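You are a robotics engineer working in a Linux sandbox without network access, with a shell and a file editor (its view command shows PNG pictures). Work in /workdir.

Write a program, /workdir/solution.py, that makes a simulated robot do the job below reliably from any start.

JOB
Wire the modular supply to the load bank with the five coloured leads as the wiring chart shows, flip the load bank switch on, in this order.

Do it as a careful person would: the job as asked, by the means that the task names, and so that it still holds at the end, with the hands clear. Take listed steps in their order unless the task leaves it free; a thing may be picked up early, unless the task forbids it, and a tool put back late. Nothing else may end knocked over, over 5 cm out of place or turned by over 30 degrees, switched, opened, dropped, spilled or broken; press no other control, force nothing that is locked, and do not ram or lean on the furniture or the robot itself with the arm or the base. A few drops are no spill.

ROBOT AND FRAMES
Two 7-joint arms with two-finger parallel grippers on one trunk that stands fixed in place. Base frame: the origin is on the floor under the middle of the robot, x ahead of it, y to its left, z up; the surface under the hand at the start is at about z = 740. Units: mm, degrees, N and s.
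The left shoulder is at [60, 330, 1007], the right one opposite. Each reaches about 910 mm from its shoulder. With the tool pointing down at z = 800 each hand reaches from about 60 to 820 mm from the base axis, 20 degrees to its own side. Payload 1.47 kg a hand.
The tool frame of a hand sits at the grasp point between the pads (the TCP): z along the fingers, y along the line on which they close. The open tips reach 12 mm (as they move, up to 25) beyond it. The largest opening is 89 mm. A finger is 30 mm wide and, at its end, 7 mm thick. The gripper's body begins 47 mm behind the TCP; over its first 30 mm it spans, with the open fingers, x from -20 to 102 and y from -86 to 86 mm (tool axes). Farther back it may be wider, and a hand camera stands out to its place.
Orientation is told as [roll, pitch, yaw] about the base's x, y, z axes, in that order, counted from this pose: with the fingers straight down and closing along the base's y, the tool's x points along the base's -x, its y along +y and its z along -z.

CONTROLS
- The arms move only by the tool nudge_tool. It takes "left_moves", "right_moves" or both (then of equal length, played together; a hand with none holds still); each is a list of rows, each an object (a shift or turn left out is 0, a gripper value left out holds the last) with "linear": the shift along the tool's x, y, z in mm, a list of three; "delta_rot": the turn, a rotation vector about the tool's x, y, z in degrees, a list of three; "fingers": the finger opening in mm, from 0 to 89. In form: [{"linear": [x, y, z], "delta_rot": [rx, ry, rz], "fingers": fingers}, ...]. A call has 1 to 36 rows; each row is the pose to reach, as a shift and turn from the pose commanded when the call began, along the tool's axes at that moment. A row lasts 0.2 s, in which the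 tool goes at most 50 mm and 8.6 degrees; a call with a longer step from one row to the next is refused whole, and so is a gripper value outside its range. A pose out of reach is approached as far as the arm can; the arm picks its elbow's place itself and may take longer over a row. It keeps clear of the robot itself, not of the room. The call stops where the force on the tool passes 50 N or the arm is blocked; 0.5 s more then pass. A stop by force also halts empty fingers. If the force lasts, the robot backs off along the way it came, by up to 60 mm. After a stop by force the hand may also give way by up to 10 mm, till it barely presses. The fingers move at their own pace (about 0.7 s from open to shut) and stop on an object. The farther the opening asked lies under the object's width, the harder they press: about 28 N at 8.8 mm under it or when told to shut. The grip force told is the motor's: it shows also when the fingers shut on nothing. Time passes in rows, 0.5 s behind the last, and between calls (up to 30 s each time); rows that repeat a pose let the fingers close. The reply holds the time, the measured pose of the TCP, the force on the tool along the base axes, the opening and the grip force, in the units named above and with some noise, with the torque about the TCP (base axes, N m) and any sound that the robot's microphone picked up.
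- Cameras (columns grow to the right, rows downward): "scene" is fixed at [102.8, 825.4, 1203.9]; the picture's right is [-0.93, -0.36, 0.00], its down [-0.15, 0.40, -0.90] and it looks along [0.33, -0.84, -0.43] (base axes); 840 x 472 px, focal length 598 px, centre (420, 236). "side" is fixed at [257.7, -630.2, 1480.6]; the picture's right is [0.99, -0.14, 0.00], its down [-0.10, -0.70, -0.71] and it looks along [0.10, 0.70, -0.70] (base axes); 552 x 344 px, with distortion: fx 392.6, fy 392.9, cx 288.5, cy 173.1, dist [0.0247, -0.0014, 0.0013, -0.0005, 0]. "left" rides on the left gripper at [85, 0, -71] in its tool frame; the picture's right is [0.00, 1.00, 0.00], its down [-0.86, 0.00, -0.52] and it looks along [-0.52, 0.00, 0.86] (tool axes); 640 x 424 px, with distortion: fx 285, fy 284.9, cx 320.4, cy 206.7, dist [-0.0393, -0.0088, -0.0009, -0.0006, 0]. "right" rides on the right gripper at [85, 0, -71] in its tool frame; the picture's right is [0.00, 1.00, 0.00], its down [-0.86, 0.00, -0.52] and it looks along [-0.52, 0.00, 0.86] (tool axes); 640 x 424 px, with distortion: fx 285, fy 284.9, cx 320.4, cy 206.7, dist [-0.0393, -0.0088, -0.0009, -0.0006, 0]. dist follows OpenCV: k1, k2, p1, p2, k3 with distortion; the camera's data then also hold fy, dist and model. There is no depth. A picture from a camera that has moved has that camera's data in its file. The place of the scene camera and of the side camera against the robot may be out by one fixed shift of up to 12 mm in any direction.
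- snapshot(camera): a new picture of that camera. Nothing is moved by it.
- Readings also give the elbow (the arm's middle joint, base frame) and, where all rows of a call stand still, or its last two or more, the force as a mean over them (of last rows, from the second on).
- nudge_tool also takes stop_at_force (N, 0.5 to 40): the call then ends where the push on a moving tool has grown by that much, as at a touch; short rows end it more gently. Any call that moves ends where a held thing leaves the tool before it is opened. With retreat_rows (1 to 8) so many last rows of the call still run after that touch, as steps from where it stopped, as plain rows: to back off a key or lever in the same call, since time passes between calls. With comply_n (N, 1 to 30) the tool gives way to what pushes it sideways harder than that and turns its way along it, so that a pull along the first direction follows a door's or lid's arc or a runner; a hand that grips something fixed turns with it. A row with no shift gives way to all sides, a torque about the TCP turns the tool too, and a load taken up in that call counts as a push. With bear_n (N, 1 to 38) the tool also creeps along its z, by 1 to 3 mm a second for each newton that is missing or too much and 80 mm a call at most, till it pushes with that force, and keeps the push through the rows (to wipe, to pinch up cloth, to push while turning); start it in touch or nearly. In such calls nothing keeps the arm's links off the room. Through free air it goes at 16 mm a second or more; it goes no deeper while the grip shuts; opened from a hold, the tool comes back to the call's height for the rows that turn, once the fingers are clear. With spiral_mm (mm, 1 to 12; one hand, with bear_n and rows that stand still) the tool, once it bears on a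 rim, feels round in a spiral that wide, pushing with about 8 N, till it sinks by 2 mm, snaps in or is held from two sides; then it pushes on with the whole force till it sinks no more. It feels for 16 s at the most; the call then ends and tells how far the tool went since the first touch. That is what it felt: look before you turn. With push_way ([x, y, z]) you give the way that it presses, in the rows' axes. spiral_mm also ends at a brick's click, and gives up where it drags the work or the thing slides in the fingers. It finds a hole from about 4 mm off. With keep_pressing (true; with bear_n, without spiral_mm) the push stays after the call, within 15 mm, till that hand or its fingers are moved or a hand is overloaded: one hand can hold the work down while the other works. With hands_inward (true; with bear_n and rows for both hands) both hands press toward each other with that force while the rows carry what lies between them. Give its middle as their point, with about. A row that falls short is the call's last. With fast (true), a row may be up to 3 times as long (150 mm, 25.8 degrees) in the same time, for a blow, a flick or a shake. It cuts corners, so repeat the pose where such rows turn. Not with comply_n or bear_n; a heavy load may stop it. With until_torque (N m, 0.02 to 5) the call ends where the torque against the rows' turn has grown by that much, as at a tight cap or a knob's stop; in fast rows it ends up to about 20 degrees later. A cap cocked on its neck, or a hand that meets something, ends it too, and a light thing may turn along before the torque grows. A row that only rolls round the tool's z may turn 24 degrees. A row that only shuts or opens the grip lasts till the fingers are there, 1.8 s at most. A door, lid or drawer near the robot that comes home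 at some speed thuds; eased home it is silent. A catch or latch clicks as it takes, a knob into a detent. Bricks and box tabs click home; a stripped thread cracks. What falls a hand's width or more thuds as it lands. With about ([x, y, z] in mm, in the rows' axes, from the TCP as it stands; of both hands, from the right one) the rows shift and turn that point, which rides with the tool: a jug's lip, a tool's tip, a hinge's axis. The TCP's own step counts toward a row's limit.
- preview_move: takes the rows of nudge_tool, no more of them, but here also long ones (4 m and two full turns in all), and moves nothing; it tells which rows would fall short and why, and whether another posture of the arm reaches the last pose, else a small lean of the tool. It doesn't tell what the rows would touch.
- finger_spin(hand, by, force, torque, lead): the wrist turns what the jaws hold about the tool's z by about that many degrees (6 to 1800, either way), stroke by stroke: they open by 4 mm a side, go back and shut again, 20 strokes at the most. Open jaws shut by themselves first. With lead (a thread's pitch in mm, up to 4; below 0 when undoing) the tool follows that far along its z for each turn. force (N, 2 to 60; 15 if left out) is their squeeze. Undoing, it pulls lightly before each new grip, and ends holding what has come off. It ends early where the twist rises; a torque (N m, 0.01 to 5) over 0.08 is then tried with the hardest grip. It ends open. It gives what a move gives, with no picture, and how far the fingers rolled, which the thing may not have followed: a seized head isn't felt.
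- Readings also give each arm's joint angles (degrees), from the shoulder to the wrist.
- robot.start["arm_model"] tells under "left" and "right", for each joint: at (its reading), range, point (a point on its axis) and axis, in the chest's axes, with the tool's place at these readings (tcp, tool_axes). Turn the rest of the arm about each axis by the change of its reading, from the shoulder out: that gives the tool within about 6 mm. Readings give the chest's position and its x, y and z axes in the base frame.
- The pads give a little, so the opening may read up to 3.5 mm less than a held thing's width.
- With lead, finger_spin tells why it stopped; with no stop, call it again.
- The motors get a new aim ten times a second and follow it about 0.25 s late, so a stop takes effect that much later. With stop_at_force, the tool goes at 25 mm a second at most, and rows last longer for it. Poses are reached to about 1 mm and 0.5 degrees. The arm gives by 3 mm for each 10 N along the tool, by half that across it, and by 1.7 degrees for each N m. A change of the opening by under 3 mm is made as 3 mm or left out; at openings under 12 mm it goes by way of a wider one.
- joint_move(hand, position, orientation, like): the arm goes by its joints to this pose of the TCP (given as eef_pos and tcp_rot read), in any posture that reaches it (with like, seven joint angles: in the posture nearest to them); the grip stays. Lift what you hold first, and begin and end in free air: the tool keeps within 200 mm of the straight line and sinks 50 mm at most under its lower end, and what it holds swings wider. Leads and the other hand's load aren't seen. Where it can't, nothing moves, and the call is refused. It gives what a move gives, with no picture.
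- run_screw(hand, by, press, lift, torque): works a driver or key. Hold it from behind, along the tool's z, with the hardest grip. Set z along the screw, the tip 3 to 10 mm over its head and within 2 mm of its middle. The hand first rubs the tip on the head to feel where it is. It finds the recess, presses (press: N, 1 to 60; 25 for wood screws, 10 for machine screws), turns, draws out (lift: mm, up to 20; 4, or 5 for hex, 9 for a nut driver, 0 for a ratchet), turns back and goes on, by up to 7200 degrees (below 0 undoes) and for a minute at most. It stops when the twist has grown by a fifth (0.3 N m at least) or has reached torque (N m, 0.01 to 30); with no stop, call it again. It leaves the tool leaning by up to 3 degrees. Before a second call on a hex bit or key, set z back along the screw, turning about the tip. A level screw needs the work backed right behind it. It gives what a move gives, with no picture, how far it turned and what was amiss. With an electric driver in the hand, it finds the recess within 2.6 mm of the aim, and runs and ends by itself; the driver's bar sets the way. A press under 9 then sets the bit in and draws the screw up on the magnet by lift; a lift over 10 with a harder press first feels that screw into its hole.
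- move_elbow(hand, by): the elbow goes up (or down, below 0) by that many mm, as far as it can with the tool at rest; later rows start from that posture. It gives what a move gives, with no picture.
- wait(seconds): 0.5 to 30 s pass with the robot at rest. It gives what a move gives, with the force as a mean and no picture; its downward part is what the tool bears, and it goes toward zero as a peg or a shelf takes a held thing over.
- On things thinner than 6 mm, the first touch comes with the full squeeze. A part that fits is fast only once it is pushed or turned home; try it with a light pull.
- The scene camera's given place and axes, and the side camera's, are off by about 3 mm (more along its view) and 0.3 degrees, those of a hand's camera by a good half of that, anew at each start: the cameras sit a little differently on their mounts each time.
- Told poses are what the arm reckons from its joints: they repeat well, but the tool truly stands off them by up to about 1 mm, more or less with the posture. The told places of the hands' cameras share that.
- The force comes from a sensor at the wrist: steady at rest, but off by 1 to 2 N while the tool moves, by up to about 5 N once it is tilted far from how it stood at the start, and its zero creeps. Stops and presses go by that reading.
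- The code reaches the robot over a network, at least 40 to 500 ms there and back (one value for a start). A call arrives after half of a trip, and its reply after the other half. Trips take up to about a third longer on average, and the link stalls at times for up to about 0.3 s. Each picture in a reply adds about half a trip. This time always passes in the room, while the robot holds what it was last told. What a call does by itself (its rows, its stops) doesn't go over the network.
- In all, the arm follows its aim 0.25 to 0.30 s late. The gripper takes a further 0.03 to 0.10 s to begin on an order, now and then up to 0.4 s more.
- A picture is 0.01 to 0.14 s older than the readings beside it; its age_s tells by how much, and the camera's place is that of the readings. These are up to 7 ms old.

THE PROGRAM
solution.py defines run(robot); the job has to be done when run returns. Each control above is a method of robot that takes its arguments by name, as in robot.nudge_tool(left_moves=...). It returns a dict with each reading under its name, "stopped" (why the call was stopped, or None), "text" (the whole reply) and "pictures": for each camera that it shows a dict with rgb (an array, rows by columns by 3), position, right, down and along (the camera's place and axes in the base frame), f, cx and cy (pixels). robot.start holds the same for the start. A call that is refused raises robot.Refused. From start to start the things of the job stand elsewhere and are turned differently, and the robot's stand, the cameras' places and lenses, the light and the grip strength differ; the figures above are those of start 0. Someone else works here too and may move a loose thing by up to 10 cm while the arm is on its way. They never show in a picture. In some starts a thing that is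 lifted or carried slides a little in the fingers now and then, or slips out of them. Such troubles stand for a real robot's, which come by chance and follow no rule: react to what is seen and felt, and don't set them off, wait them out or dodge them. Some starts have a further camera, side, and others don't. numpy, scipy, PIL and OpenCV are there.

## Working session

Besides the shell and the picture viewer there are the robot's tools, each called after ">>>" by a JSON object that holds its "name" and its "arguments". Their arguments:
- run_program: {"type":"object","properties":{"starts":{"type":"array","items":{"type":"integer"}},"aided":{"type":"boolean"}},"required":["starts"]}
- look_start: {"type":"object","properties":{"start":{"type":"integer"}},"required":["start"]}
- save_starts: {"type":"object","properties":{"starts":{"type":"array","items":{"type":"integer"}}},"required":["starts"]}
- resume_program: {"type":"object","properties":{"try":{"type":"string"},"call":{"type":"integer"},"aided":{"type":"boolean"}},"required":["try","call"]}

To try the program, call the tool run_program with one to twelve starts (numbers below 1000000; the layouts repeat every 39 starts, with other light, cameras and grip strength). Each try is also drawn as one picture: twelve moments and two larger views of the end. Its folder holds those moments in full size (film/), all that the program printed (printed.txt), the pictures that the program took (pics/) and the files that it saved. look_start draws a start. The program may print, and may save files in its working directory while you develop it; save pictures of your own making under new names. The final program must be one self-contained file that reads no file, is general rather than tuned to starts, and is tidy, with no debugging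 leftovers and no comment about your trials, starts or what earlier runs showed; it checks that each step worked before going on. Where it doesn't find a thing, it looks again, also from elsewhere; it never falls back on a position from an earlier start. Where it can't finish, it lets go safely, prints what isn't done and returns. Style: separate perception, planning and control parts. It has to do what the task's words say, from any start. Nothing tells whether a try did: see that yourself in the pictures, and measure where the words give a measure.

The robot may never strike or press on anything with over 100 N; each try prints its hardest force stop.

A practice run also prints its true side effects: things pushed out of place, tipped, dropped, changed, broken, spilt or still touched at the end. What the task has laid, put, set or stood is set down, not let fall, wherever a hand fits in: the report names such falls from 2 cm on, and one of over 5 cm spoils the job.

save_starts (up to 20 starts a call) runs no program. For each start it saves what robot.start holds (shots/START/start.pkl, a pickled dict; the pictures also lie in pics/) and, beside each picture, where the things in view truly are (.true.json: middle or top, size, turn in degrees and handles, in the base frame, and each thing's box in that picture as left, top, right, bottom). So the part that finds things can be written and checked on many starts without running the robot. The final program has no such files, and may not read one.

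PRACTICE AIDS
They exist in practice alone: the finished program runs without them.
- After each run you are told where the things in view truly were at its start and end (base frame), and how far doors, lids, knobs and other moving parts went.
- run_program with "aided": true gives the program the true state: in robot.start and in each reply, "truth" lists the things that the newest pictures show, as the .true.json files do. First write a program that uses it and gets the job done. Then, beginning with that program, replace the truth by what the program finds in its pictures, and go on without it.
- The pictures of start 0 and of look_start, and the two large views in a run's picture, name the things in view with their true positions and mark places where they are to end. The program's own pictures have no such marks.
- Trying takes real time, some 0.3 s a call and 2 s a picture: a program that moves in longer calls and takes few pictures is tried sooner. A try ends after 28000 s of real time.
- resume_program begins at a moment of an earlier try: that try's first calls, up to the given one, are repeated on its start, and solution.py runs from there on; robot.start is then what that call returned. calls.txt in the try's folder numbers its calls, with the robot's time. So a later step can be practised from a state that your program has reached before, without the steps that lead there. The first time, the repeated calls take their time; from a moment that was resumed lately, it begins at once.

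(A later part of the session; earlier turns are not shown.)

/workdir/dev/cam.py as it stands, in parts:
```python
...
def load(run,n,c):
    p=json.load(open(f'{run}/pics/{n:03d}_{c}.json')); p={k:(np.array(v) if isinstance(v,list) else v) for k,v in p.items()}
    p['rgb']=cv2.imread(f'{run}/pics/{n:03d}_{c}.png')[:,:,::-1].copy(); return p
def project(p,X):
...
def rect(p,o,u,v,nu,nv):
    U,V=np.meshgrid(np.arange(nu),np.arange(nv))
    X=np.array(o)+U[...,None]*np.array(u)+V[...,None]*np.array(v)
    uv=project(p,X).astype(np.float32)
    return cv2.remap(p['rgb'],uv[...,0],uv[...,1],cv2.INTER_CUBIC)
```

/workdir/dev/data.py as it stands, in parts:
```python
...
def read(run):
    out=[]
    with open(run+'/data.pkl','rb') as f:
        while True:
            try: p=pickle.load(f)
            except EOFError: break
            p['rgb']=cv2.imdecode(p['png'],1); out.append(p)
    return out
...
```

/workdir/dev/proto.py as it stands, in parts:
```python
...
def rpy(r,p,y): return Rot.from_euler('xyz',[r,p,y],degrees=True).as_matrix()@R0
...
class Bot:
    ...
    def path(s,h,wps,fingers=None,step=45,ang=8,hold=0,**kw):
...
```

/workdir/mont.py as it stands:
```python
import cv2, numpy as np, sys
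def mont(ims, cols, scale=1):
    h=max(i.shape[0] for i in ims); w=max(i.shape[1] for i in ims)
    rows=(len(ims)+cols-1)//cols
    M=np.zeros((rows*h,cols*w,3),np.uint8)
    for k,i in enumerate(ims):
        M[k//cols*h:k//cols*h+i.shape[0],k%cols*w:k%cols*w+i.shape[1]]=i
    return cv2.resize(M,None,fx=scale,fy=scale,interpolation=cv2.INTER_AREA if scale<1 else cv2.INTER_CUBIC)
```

View /workdir/v/b.png

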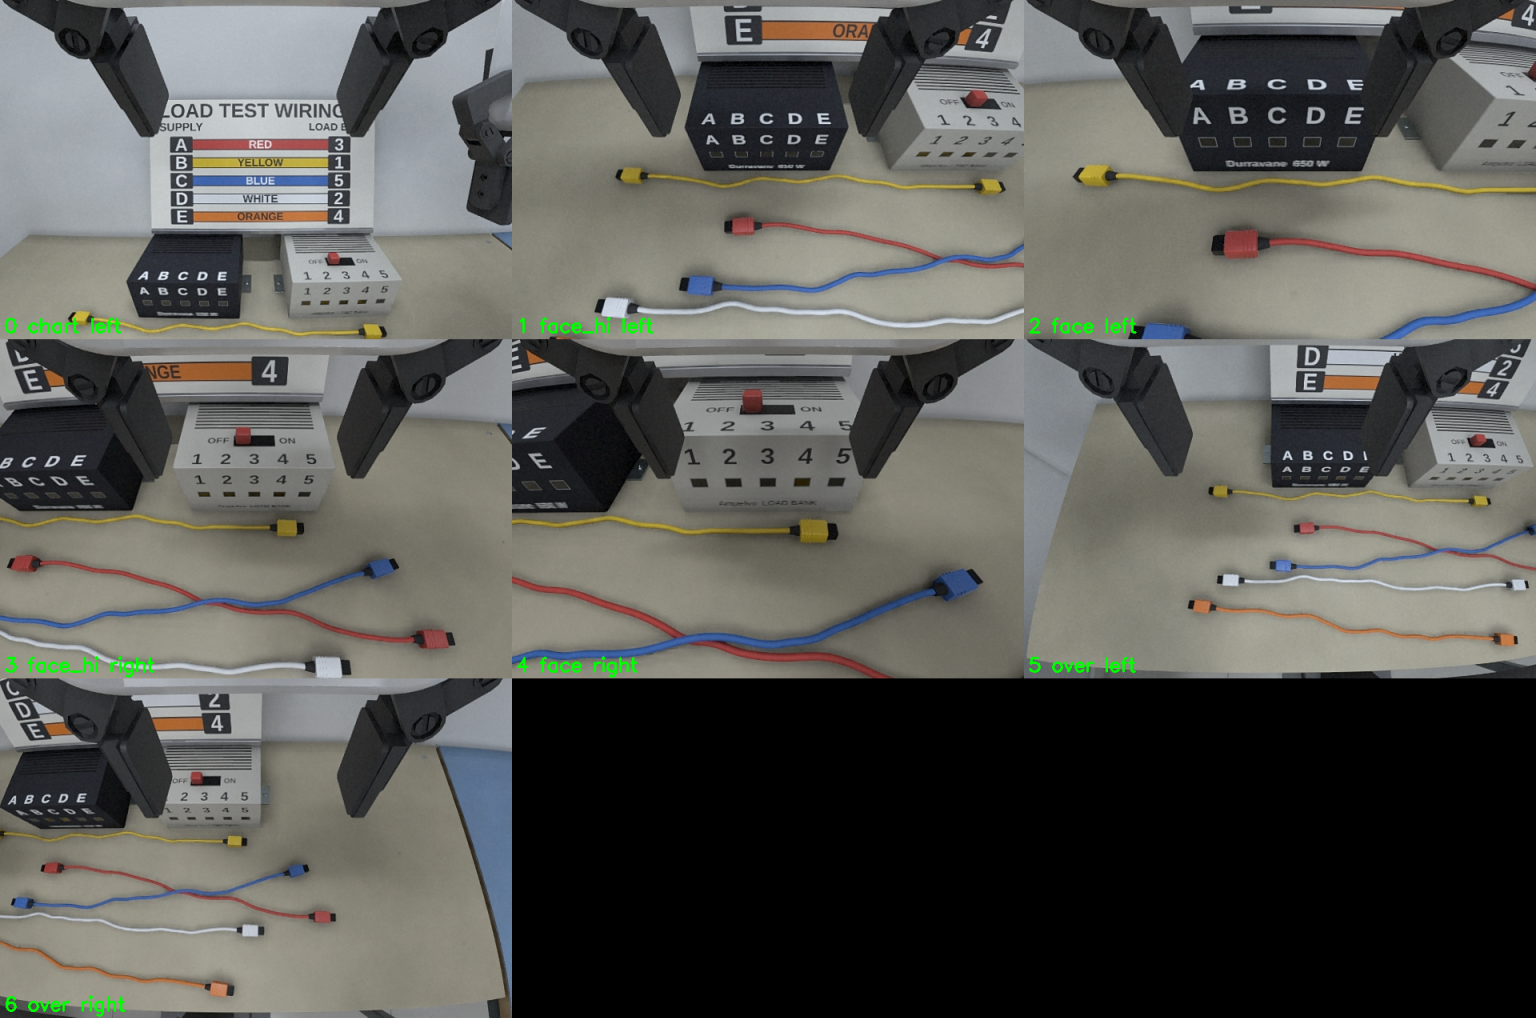

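View /workdir/v/a.png

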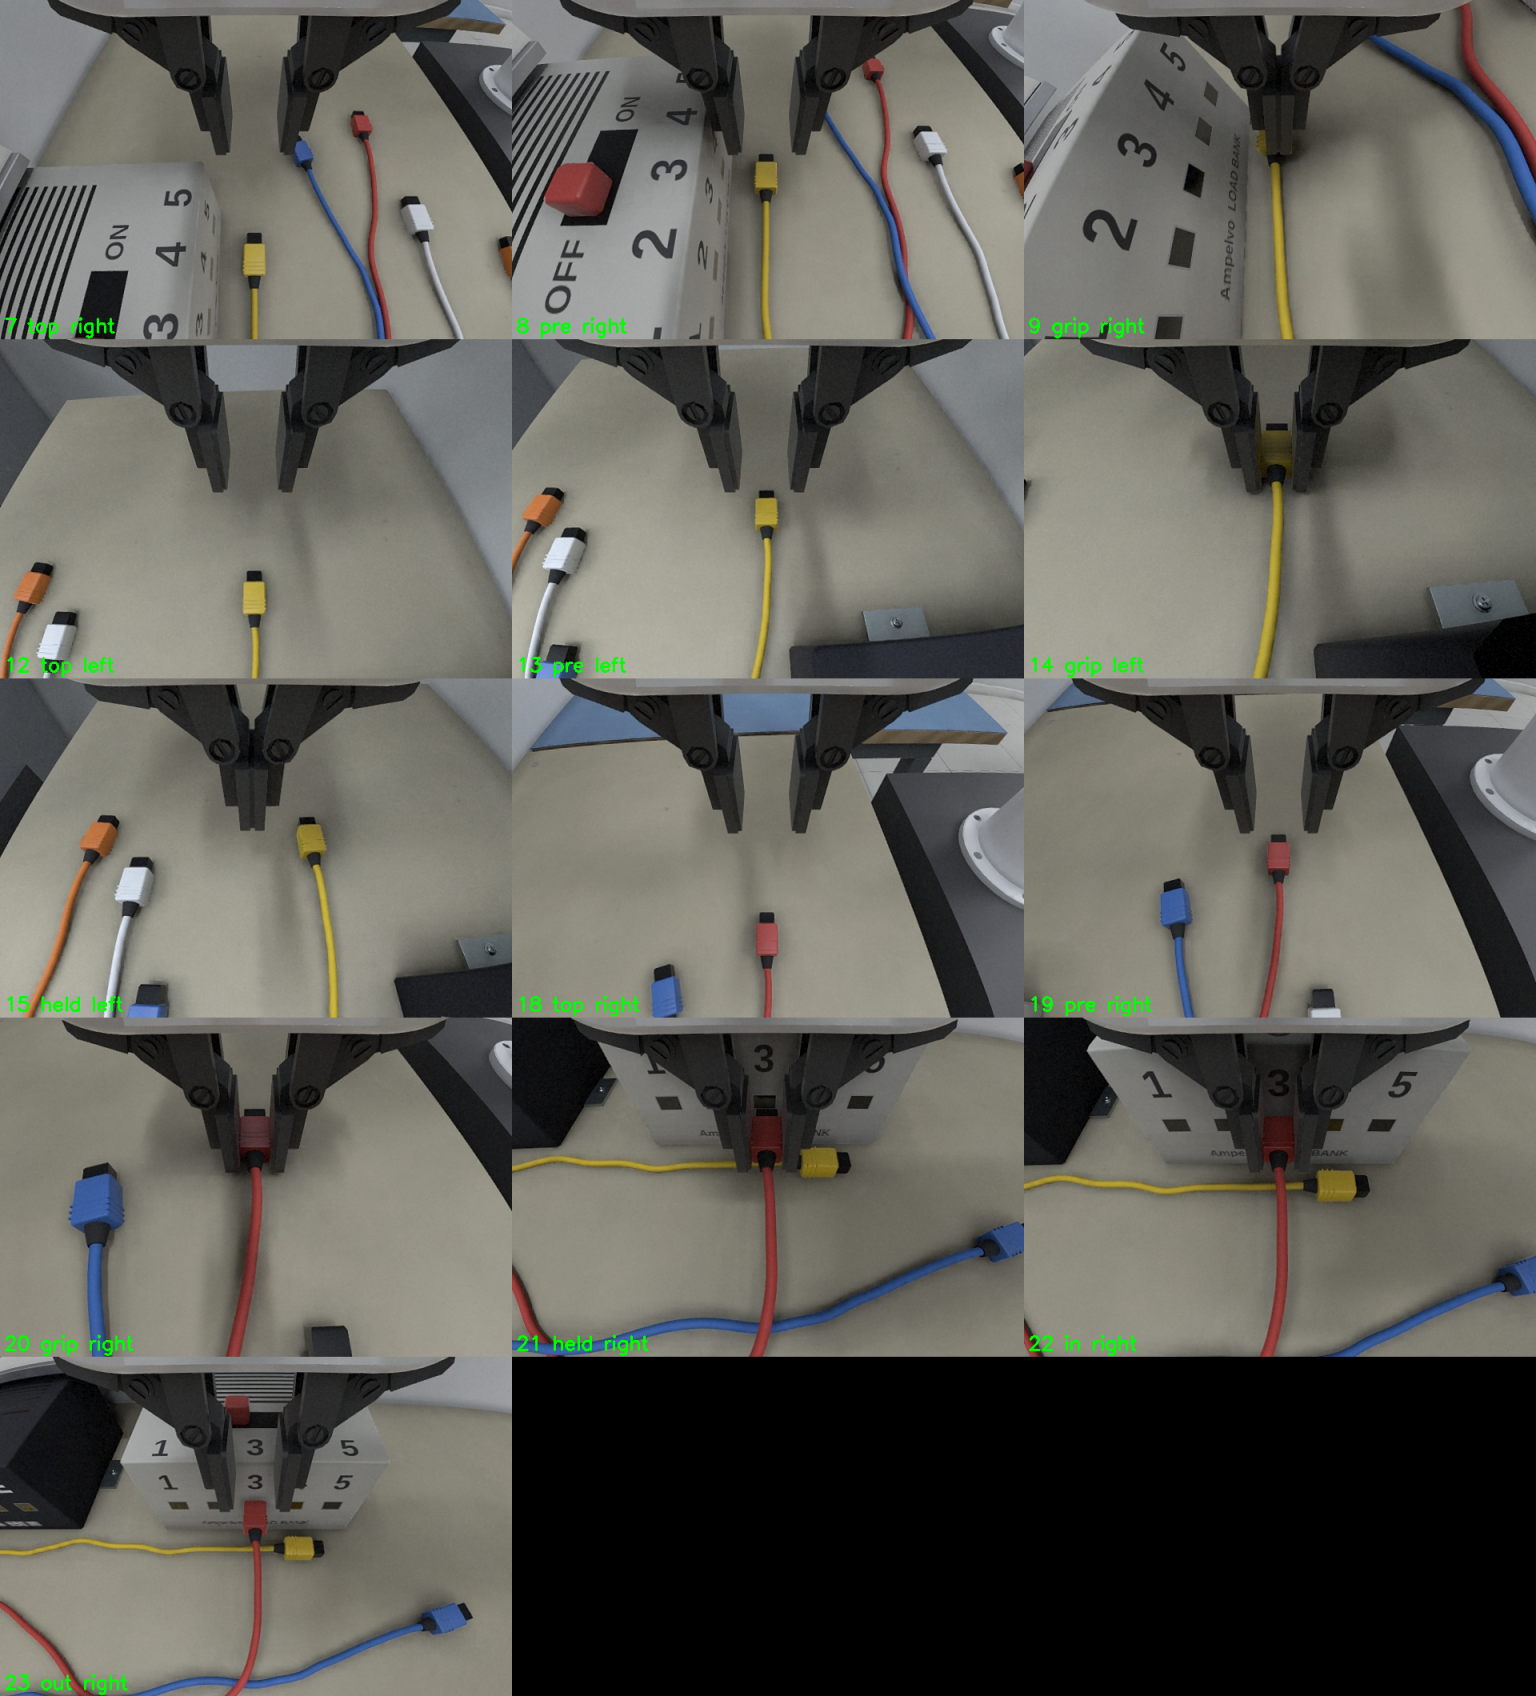

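```bash
cd /workdir && cat > t1.py <<'E'
import cv2, numpy as np
from mont import *
ims=[]
for s in range(0,40):
    im=cv2.imread(f'shots/{s}/pics/000_left.png')[::-1,::-1].copy()
    cv2.putText(im,str(s),(5,410),0,1.4,(0,255,0),3); ims.append(im)
cv2.imwrite('v/a.png',mont(ims,6,0.42))
E
python3 t1.py; grep -E "held|SEAT|BAD|LOST" runs/007_start0/printed.txt runs/007_start9/printed.txt | grep -v " go " | cut -c1-150; sed -n 1,60p runs/004_start0/printed.txt | cut -c1-220
```

```text
runs/007_start0/printed.txt:BAD GRIP 0.0
runs/007_start0/printed.txt:held [ 43.2  10.4 -74.3] 1.0 90 [740.0, 754.0]
runs/007_start0/printed.txt:LOST
runs/007_start0/printed.txt:held [  5.4   0.2 -20.6] -91.0 90 [772.0, 786.0]
runs/007_start0/printed.txt:SEAT red right [0. 0. 1.]
runs/007_start0/printed.txt:held [  4.8  -0.2 -19.9] -90.0 90 [774.0, 788.0]
runs/007_start0/printed.txt:SEAT red left [0. 0. 1.]
runs/007_start0/printed.txt:held [  5.5   0.3 -19.4] -91.0 90 [773.0, 787.0]
runs/007_start0/printed.txt:SEAT blue right [0. 0. 1.]
runs/007_start0/printed.txt:held [  6.1   0.4 -22.8] -89.0 90 [770.0, 784.0]
runs/007_start0/printed.txt:SEAT blue left [0. 0. 1.]
runs/007_start0/printed.txt:held [  6.6   0.3 -19.8] -91.0 90 [773.0, 787.0]
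runs/007_start0/printed.txt:SEAT white right [-1.  1.  0.]
runs/007_start0/printed.txt:held [-10.5  46.  -77.2] -31.0 90 [740.0, 754.0]
runs/007_start0/printed.txt:LOST
runs/007_start0/printed.txt:held [  6.8   0.5 -21. ] -90.0 90 [772.0, 786.0]
runs/007_start0/printed.txt:SEAT orange right [-2.  0.  1.]
runs/007_start0/printed.txt:held [  6.6   0.1 -20.3] -89.0 90 [773.0, 787.0]
runs/007_start0/printed.txt:SEAT orange left [-4.  0. -1.]
runs/007_start9/printed.txt:held [  6.2  -0.1 -20.5] -90.0 90 [772.0, 786.0]
runs/007_start9/printed.txt:SEAT red right [-1.  0.  1.]
runs/007_start9/printed.txt:BAD GRIP 14.0
runs/007_start9/printed.txt:BAD GRIP 4.0
runs/007_start9/printed.txt:held [  5.5  -0.1 -20.4] -90.0 90 [773.0, 787.0]
runs/007_start9/printed.txt:SEAT yellow left [-5.  1.  2.]
runs/007_start9/printed.txt:BAD GRIP 18.8
runs/007_start9/printed.txt:held [  5.9  -0.3 -19.4] -90.0 90 [774.0, 788.0]
runs/007_start9/printed.txt:SEAT blue left [0. 0. 1.]
runs/007_start9/printed.txt:held [  7.    0.2 -19.8] -91.0 90 [774.0, 788.0]
runs/007_start9/printed.txt:SEAT white right [0. 0. 1.]
runs/007_start9/printed.txt:held [  6.5  -0.1 -20.9] -90.0 90 [772.0, 786.0]
runs/007_start9/printed.txt:SEAT white left [-2.  0.  1.]
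runs/007_start9/printed.txt:held [  6.1  -0.2 -19.6] -91.0 90 [772.0, 787.0]
runs/007_start9/printed.txt:SEAT orange right [-5.  1.  1.]
runs/007_start9/printed.txt:held [  6.7  -0.6 -20.7] -90.0 90 [772.0, 787.0]
runs/007_start9/printed.txt:SEAT orange left [-44.  23. -21.]
go right [ 400 -300 1050] [0. 0. 0.] -> [399.3, -299.8, 1049.8] [0.2, 0.1, 0.2] F [0.0, 0.3, 0.2] w 88.9 0.2 t 1.7 None []
go left [410 186 800] [ 0.  0. 93.] -> [409.8, 185.3, 800.6] [-0.1, -0.1, 92.9] F [-0.1, 0.5, -0.4] w 31.9 0.0 t 4.8 None []
go left [410 186 767] [ 0.  0. 93.] -> [410.2, 186.0, 767.5] [-0.1, -0.1, 93.0] F [0.0, 0.6, -0.1] w 31.9 0.1 t 6.1 None []
go left [410 186 755] [ 0.  0. 93.] -> [410.5, 186.0, 764.9] [-0.1, -0.1, 93.0] F [-0.3, 0.6, -0.1] w 31.9 0.0 t 7.6 stopped in row 3 (left hand): the force on the tool changed by as much as was asked; the commanded pose
go left [410.  186.  767.4] [-0.1 -0.1 93. ] -> [409.3, 185.8, 766.9] [-0.1, -0.1, 93.0] F [-0.1, 0.1, -0.2] w 31.9 0.0 t 8.9 None []
go left [410.  186.  767.4] [-0.1 -0.1 93. ] -> [409.4, 185.8, 767.0] [-0.1, -0.1, 93.0] F [-0.4, 0.1, 0.0] w 16.7 27.6 t 10.9 None []
go left [410 186 830] [-0.1 -0.1 93. ] -> [410.0, 185.9, 830.1] [-0.1, 0.0, 93.0] F [-0.1, -0.1, -0.1] w 16.7 28.1 t 12.2 None []
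go left [440 225 830] [0. 0. 0.] -> [439.9, 225.0, 829.3] [-0.1, 0.1, 0.2] F [-0.3, -0.2, -0.3] w 17.2 28.0 t 15.6 None []
go left [450.  225.  799.4] [0. 0. 0.] -> [449.9, 225.0, 798.8] [-0.1, 0.1, 0.1] F [0.0, 0.3, -0.5] w 17.2 28.2 t 17.0 None []
[{'name': 'red lead plug', 'centre': [456.0, 225.0, 779.0], 'size': [17.0, 14.0, 42.0], 'yaw': -89.0, 'tilt': 90, 'foot_top_z': [772.0, 786.0]}, {'name': 'red lead plug', 'centre': [343.0, -176.0, 747.0], 'size': [17.0, 
go right [400 -50 900] [ 0.  0. 60.] -> [398.4, -50.1, 899.8] [0.1, 0.5, 60.3] F [0.0, 0.0, -0.2] w 88.9 0.1 t 19.5 None []
go right [440  60 790] [  5.7 -29.5  78.5] -> [438.3, 59.7, 791.5] [5.7, -29.4, 78.3] F [-0.1, 0.1, -0.1] w 88.9 0.0 t 21.4 None []
go left [458.  225.  799.4] [0. 0. 0.] -> [457.4, 224.8, 799.1] [-0.1, 0.1, 0.2] F [0.1, -0.1, -0.2] w 17.2 27.9 t 22.9 None []
go left [459.  225.  799.4] [0. 0. 0.] -> [458.7, 224.3, 799.0] [-0.1, 0.1, 0.2] F [0.2, 0.1, -0.1] w 17.2 28.2 t 24.5 None []
[-0.03, 0.02, 0.01] []
go left [460.  225.  799.4] [0. 0. 0.] -> [459.5, 224.5, 798.8] [-0.1, 0.1, 0.2] F [0.1, -0.1, -0.1] w 17.2 28.2 t 25.8 None []
[-0.01, 0.01, 0.01] []
go left [461.  225.  799.4] [0. 0. 0.] -> [460.5, 225.0, 798.7] [-0.1, 0.1, 0.2] F [-0.1, -0.1, 0.0] w 17.2 27.6 t 27.1 None []
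[0.0, -0.01, 0.02] []
go left [462.  225.  799.4] [0. 0. 0.] -> [461.9, 224.0, 799.9] [-0.1, 0.0, 0.2] F [-2.1, 0.2, 3.5] w 17.2 28.5 t 28.4 None []
[-0.05, -0.06, 0.01] []
go left [463.  225.  799.4] [0. 0. 0.] -> [462.3, 224.0, 799.9] [-0.1, 0.1, 0.1] F [-3.5, 0.3, 4.1] w 17.2 27.8 t 29.7 None []
[-0.05, -0.05, 0.01] []
go left [464.  225.  799.4] [0. 0. 0.] -> [463.0, 224.3, 799.8] [-0.1, 0.2, 0.1] F [-4.9, 0.2, 4.9] w 17.2 28.1 t 31.0 None []
[-0.06, -0.03, 0.01] []
go left [465.  225.  799.4] [0. 0. 0.] -> [463.3, 224.5, 799.8] [-0.1, 0.2, 0.0] F [-5.5, 0.0, 4.7] w 17.2 28.0 t 32.3 None []
[-0.07, -0.03, 0.0] []
go left [466.  225.  799.4] [0. 0. 0.] -> [463.7, 224.6, 799.7] [-0.1, 0.2, 0.1] F [-6.3, 1.1, 5.6] w 17.2 28.3 t 33.6 None []
[-0.05, -0.04, 0.04] []
go left [467.  225.  799.4] [0. 0. 0.] -> [463.9, 224.6, 799.8] [-0.1, 0.4, 0.1] F [-8.9, 0.8, 7.1] w 17.2 27.6 t 34.9 None []
[-0.05, -0.02, 0.03] []
go left [468.  225.  799.4] [0. 0. 0.] -> [465.1, 224.9, 799.8] [-0.1, 0.4, 0.1] F [-8.6, 0.4, 7.0] w 17.2 28.3 t 36.2 None []
[-0.07, -0.04, 0.02] []
go left [469.  225.  799.4] [0. 0. 0.] -> [465.4, 224.9, 799.8] [-0.1, 0.5, 0.1] F [-10.3, 0.4, 8.0] w 17.2 27.5 t 37.5 None []
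[-0.07, -0.05, 0.01] []
go left [470.  225.  799.4] [0. 0. 0.] -> [465.4, 224.8, 799.9] [0.0, 0.5, 0.2] F [-11.6, 2.0, 9.2] w 17.2 27.8 t 38.9 None []
[-0.06, -0.04, 0.04] []
go left [471.  225.  799.4] [0. 0. 0.] -> [465.7, 224.6, 799.9] [0.0, 0.6, 0.1] F [-12.4, 1.5, 9.7] w 17.2 28.2 t 40.1 None []
[-0.04, -0.02, 0.04] []
go left [472.  225.  799.4] [0. 0. 0.] -> [466.5, 224.7, 800.1] [-0.1, 0.7, 0.1] F [-13.8, 1.0, 10.1] w 17.2 28.0 t 41.5 None []
[-0.05, 0.02, 0.03] []
go left [473.  225.  799.4] [0. 0. 0.] -> [466.5, 224.7, 800.1] [-0.1, 0.7, 0.0] F [-14.9, 0.9, 10.8] w 17.2 27.3 t 42.8 None []
[-0.04, 0.04, 0.04] []
go left [474.  225.  799.4] [0. 0. 0.] -> [470.0, 224.6, 799.8] [0.0, 0.5, 0.1] F [-9.7, 1.4, 7.4] w 16.7 28.0 t 44.1 None []
[-0.02, -0.05, 0.03] ['heard: snap']
go left [475.  225.  799.4] [0. 0. 0.] -> [470.4, 224.6, 799.8] [0.0, 0.6, 0.1] F [-11.7, 2.2, 8.8] w 16.7 28.1 t 45.4 None []
[-0.04, -0.03, 0.05] []
go left [476.  225.  799.4] [0. 0. 0.] -> [470.5, 224.6, 799.8] [0.0, 0.7, 0.1] F [-13.6, 1.7, 9.6] w 16.7 27.6 t 46.7 None []
[-0.03, -0.01, 0.04] []
go left [477.  225.  799.4] [0. 0. 0.] -> [470.7, 224.7, 800.1] [0.0, 0.7, 0.0] F [-15.8, 1.5, 10.6] w 16.7 27.7 t 48.0 None []
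[-0.07, -0.04, 0.0] []
go left [478.  225.  799.4] [0. 0. 0.] -> [470.7, 224.6, 800.1] [0.0, 0.8, 0.0] F [-18.9, 2.3, 12.2] w 16.7 27.8 t 49.3 None []
[-0.03, -0.04, 0.01] []
go left [479.  225.  799.4] [0. 0. 0.] -> [470.8, 224.6, 800.0] [0.0, 1.0, 0.0] F [-20.8, 1.8, 13.1] w 16.7 27.8 t 50.6 None []
[-0.03, 0.01, 0.03] []
go left [480.  225.  799.4] [0. 0. 0.] -> [470.8, 224.6, 800.0] [0.0, 1.0, 0.0] F [-20.3, 1.5, 12.8] w 16.7 27.2 t 51.9 None []
[-0.02, 0.02, 0.01] []
go left [481.  225.  799.4] [0. 0. 0.] -> [470.9, 224.7, 799.9] [0.0, 1.1, 0.0] F [-22.4, 1.2, 14.0] w 16.7 27.7 t 53.2 None []
[-0.02, 0.05, 0.03] []
[{'name': 'red lead plug', 'centre': [476.0, 225.0, 780.0], 'size': [17.0, 14.0, 42.0], 'yaw': -90.0, 'tilt': 90, 'foot_top_z': [773.0, 787.0]}, {'name': 'red lead plug', 'centre': [343.0, -175.0, 747.0], 'size': [17.0, 
```

View /workdir/v/a.png

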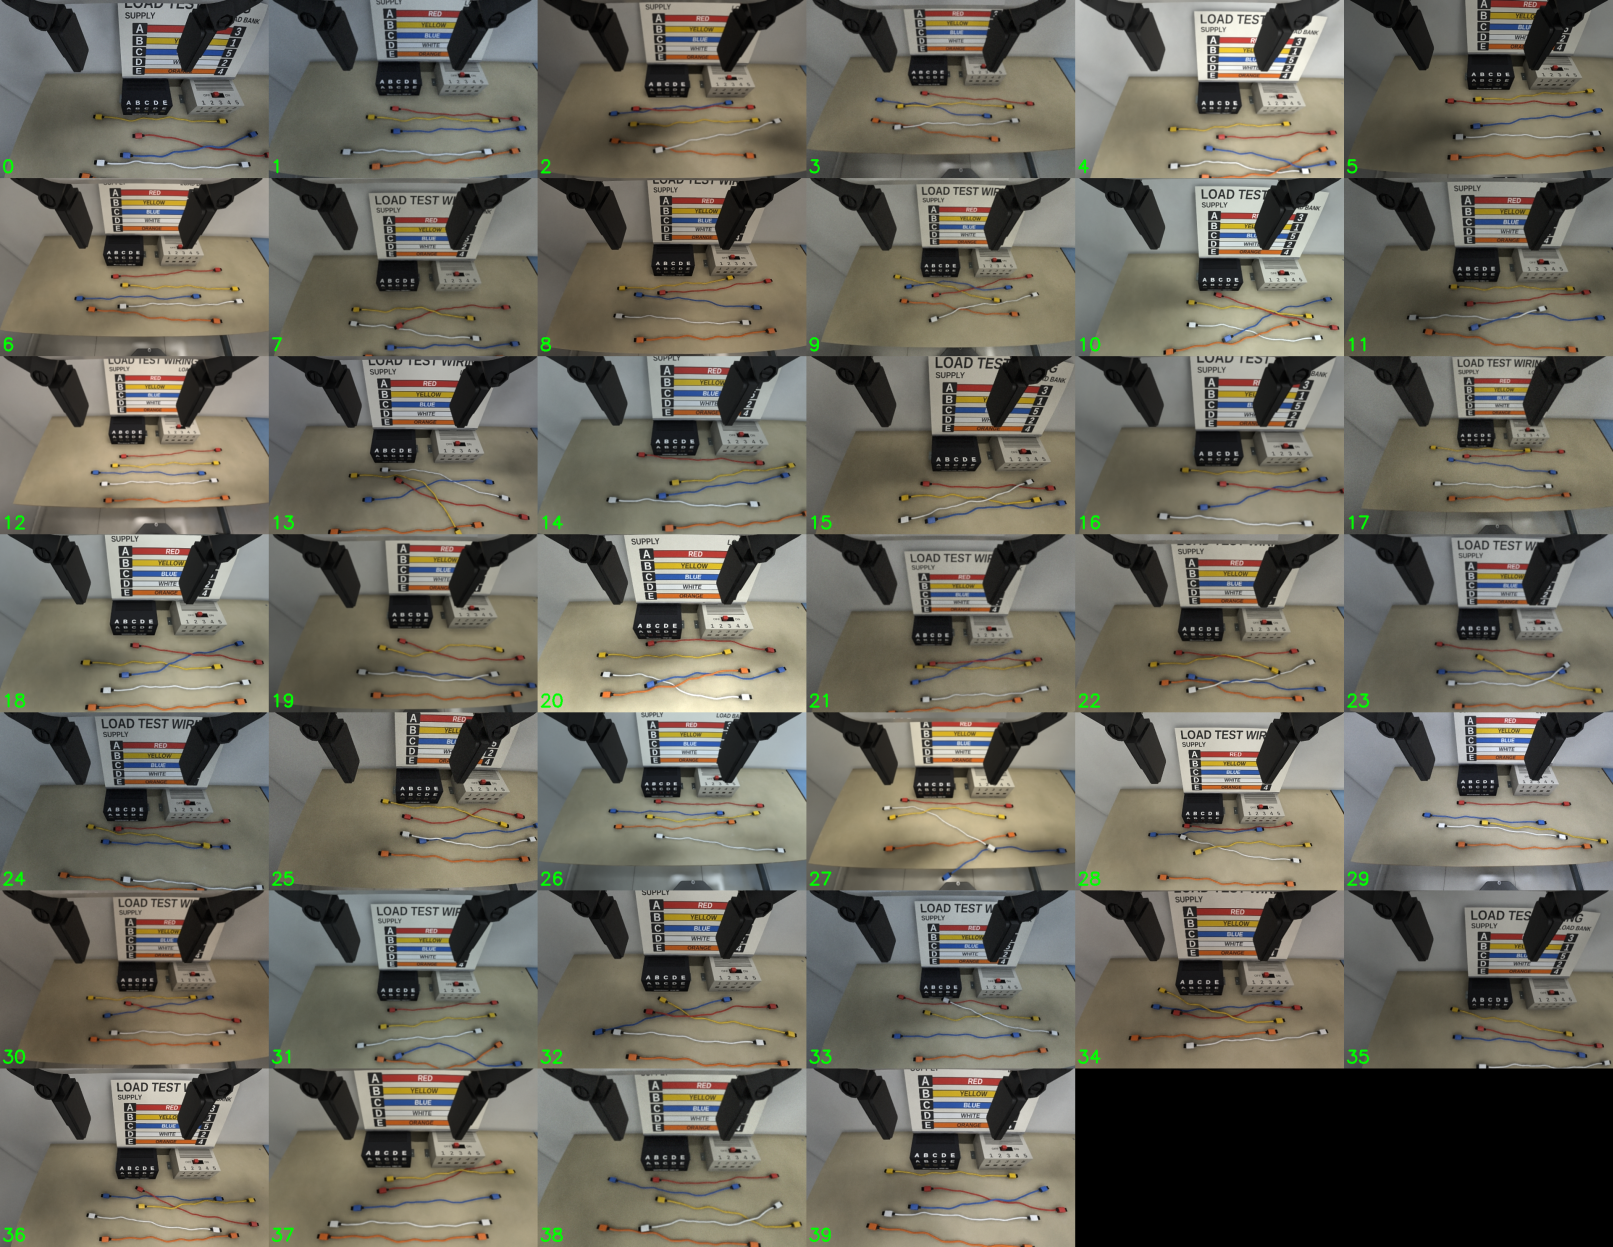

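```bash
cd /workdir && cat shots/0/pics/000_left.true.json | head -c 900; echo; cat > t1.py <<'E'
import sys; sys.path.insert(0,'dev')
import cv2, numpy as np, json
from cam import *; from data import *
rows={}
def stat(p,T,name):
    X=np.stack(np.meshgrid(np.arange(260,480,10),np.arange(-300,400,10),[740.]),-1).reshape(-1,3)
    uv=project(p,X); ok=(uv[:,0]>0)&(uv[:,0]<639)&(uv[:,1]>0)&(uv[:,1]<240)
    if ok.sum()<20: return
    im=cv2.GaussianBlur(p['rgb'].astype(np.float32),(0,0),0.7)
    tab=np.median(im[uv[ok,1].astype(int),uv[ok,0].astype(int)],0)
    rows.setdefault('table'+name,[]).append(tab)
    for t in T:
        if 'plug' in t['name'] and t['centre'][2]<750:
            q=project(p,np.array([t['centre']])+[0,0,7])[0]
            if 3<q[0]<636 and 3<q[1]<240:
                c=im[int(q[1]+.5),int(q[0]+.5)]
                rows.setdefault(t['name'].split()[0]+name,[]).append(c/tab)
                a=np.radians(t['yaw']+90); 
                q=project(p,np.array([t['centre']])+[17*np.cos(a),17*np.sin(a),4])[0]
                if 3<q[0]<636 and 3<q[1]<240 and t['centre'][1]>50 : rows.setdefault('nose'+name,[]).append(im[int(q[1]+.5),int(q[0]+.5)]/tab)
for s in range(40):
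    for c in('left','right'):
        p=load(f'shots/{s}',0,c); T=json.load(open(f'shots/{s}/pics/000_{c}.true.json'))
        T=T['things'] if isinstance(T,dict) and 'things' in T else T
        stat(p,T,'')
for r in('007_start0','007_start9'):
    for p in read('runs/'+r):
        if p['tag'] in('top','pre'): stat(p,p['truth'],'_near')
np.set_printoptions(precision=2,suppress=True,linewidth=200)
for k in sorted(rows):
    v=np.array(rows[k]); L=np.log(v+0.02)
    f=np.c_[L[:,0]-L[:,1],L[:,2]-L[:,1],v.max(1)]
    print(k,len(v),'rgb',np.median(v,0),'u',np.percentile(f[:,0],[2,10,50,90,98]),'v',np.percentile(f[:,1],[2,10,50,90,98]),'max',np.percentile(f[:,2],[2,50,98]))
E
python3 t1.py
```

```text
{"time_s": 0.0, "things": [{"name": "red supply lead", "centre": [374.0, -37.0, 743.0], "corners": [[332.0, -246.0, 747.0], [332.0, -246.0, 747.0], [411.0, 172.0, 747.0], [411.0, 172.0, 747.0]], "top_z": 747.0, "box": [5, 39, 296, 112]}, {"name": "red lead plug", "centre": [410.0, 192.0, 747.0], "size": [17.0, 14.0, 42.0], "yaw": 3.0, "tilt": 90, "foot_top_z": [740.0, 754.0], "box": [296, 93, 324, 109]}, {"name": "red lead plug", "centre": [331.0, -266.0, 747.0], "size": [17.0, 14.0, 42.0], "yaw": 177.0, "tilt": 90, "foot_top_z": [740.0, 754.0], "box": [-15, 46, 14, 64]}, {"name": "yellow supply lead", "centre": [470.0, 108.0, 743.0], "corners": [[477.0, 320.0, 747.0], [460.0, -105.0, 747.0], [460.0, -105.0, 747.0], [477.0, 320.0, 747.0]], "top_z": 747.0, "box": [124, 133, 392, 147]}, {"name": "yellow lead plug", "centre": [478.0, 341.0, 747.0], "size": [17.0, 14.0, 42.0], "yaw": -2.0, "
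blue 157 rgb [0.37 0.65 1.42] u [-0.67 -0.63 -0.52 -0.39 -0.33] v [0.59 0.67 0.75 0.81 0.83] max [0.97 1.42 1.67]
blue_near 19 rgb [0.36 0.63 1.31] u [-0.64 -0.59 -0.48 -0.42 -0.39] v [0.67 0.69 0.75 0.8  0.81] max [1.1  1.31 1.71]
nose 360 rgb [0.24 0.22 0.21] u [-0.35 -0.11  0.    0.3   0.89] v [-1.15 -0.49 -0.03  0.19  0.48] max [0.05 0.28 0.96]
nose_near 38 rgb [0.09 0.1  0.12] u [-0.24 -0.19 -0.08 -0.02  0.03] v [-0.09  0.02  0.16  0.24  0.36] max [0.06 0.12 0.24]
orange 120 rgb [1.37 0.77 0.47] u [0.43 0.48 0.56 0.63 0.65] v [-0.83 -0.74 -0.47 -0.29 -0.17] max [1.03 1.37 1.63]
orange_near 21 rgb [1.28 0.74 0.44] u [0.48 0.5  0.58 0.62 0.63] v [-0.68 -0.61 -0.47 -0.3  -0.27] max [1.06 1.28 1.59]
red 155 rgb [1.13 0.42 0.45] u [0.74 0.85 0.96 1.07 1.11] v [0.01 0.03 0.08 0.11 0.13] max [0.78 1.13 1.31]
red_near 6 rgb [1.06 0.45 0.51] u [0.77 0.78 0.82 0.92 0.96] v [0.05 0.07 0.11 0.13 0.13] max [0.89 1.06 1.26]
table 80 rgb [131.07 123.05 102.69] u [-0.01  0.01  0.06  0.1   0.13] v [-0.25 -0.22 -0.18 -0.12 -0.09] max [103.67 131.07 175.25]
table_near 40 rgb [132.35 129.35 107.28] u [0.02 0.03 0.06 0.07 0.08] v [-0.25 -0.24 -0.16 -0.11 -0.1 ] max [110.98 132.35 186.14]
white 147 rgb [1.43 1.55 1.86] u [-0.11 -0.1  -0.08 -0.07 -0.06] v [0.15 0.16 0.18 0.2  0.22] max [1.33 1.86 2.19]
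white_near 20 rgb [1.36 1.47 1.77] u [-0.11 -0.1  -0.08 -0.07 -0.06] v [0.16 0.17 0.18 0.2  0.21] max [1.47 1.77 2.09]
yellow 151 rgb [1.34 1.2  0.38] u [0.08 0.09 0.11 0.13 0.15] v [-1.39 -1.32 -1.11 -0.89 -0.78] max [0.95 1.34 1.58]
yellow_near 17 rgb [1.31 1.14 0.32] u [0.09 0.11 0.12 0.14 0.14] v [-1.51 -1.37 -1.19 -0.74 -0.68] max [0.95 1.31 1.37]
```

```bash
cd /workdir && cat > t1.py <<'E'
import sys; sys.path.insert(0,'dev')
import cv2, numpy as np, json
from cam import *; from data import *; from mont import *
ims=[]
for r,sw in(('007_start0',None),('007_start9',None)):
    D=read('runs/'+r)
    T=json.load(open(f"shots/{r.split('start')[1]}/pics/000_scene.true.json"))['things']
    sw=np.array([t for t in T if 'switch' in t['name']][0]['centre']); print(sw)
    for p in D[1:5]:
        y0=sw[1]+(238 if p['cam']=='left' else -12)
        im=rect(p,[sw[0]-40,y0+100,835],[0,-.25,0],[0,0,-.25],800,400)
        im=(255*(im[:,:,::-1]/255.)**.6).astype(np.uint8).copy()
        for k in range(5): cv2.circle(im,(400+120*(k-2),220),2,(0,0,255),-1)
        ims.append(im)
cv2.imwrite('v/a.png',mont(ims,2,0.9))
E
python3 t1.py
```

```text
[528. -73. 833.]
[578. -73. 833.]
```

View /workdir/v/a.png

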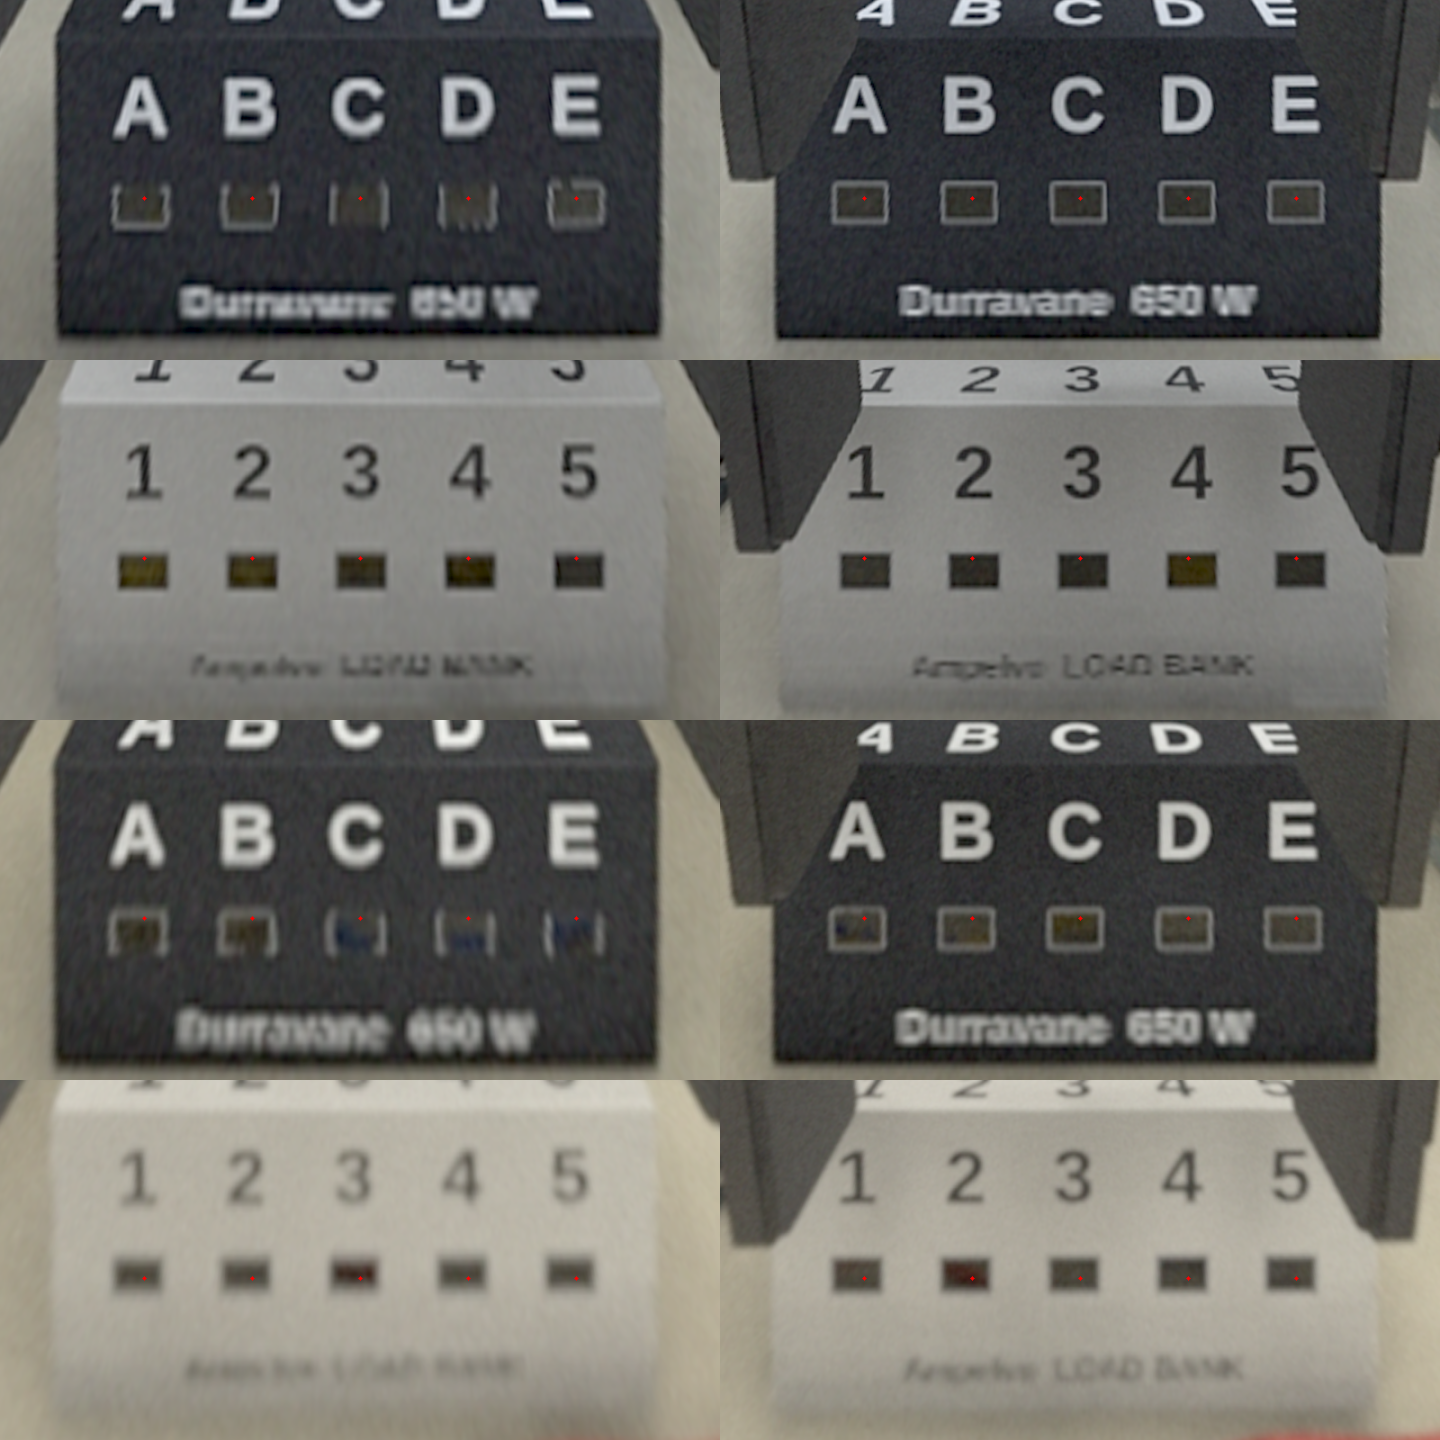

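```bash
cd /workdir && cat > t1.py <<'E'
import sys; sys.path.insert(0,'dev')
import cv2, numpy as np, json, pickle
from cam import *; from data import *; from mont import *
from proto import rpy
ims=[]
for s,c in((1,'left'),(2,'right'),(9,'left'),(9,'right')):
    S=pickle.load(open(f'shots/{s}/start.pkl','rb')); p=S['pictures'][c]
    P=np.array(S[c+'_eef_pos']); R=rpy(*S[c+'_tcp_rot'])
    print(s,c,np.round(R.T@(np.array(p['position'])-P),2),np.round(R.T@np.array(p['along']),4),p['f'],p['cx'],p['cy'],S[c+'_width'],[k for k in p if k!='rgb'])
    p={k:(np.array(v) if isinstance(v,list) else v) for k,v in p.items()}
    im=(255*(p['rgb'][:,:,::-1]/255.)**.5).astype(np.uint8)
    K=4; im=cv2.resize(im,None,fx=K,fy=K,interpolation=cv2.INTER_CUBIC)
    for sg in(-1,1):
        pts=np.array([[-15,44.5,-20],[-15,44.5,12],[15,44.5,12],[15,51.5,12],[15,51.5,-20]])*[1,sg,1]
        uv=(project(p,P+pts@R.T)+.5)*K-.5
        for q in uv: cv2.circle(im,(int(q[0]),int(q[1])),3,(0,0,255),-1)
    ims.append(im[230*K:410*K,130*K:510*K][::-1,::-1])
cv2.imwrite('v/a.png',mont(ims,2,0.55))
E
python3 t1.py
```

```text
1 left [ 84.     0.15 -70.6 ] [-0.5173  0.0012  0.8558] 285.0 320.4 206.7 88.8 ['position', 'right', 'down', 'along', 'f', 'cx', 'cy', 'fy', 'dist', 'model', 'age_s']
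2 right [ 85.6   0.  -70.6] [-0.5177 -0.0009  0.8556] 285.0 320.4 206.7 88.8 ['position', 'right', 'down', 'along', 'f', 'cx', 'cy', 'fy', 'dist', 'model', 'age_s']
9 left [ 85.5    0.95 -70.7 ] [-5.17e-01 -2.00e-04  8.56e-01] 285.0 320.4 206.7 88.8 ['position', 'right', 'down', 'along', 'f', 'cx', 'cy', 'fy', 'dist', 'model', 'age_s']
9 right [ 84.9    1.05 -71.1 ] [-5.172e-01 -3.000e-04  8.559e-01] 285.0 320.4 206.7 88.8 ['position', 'right', 'down', 'along', 'f', 'cx', 'cy', 'fy', 'dist', 'model', 'age_s']
```

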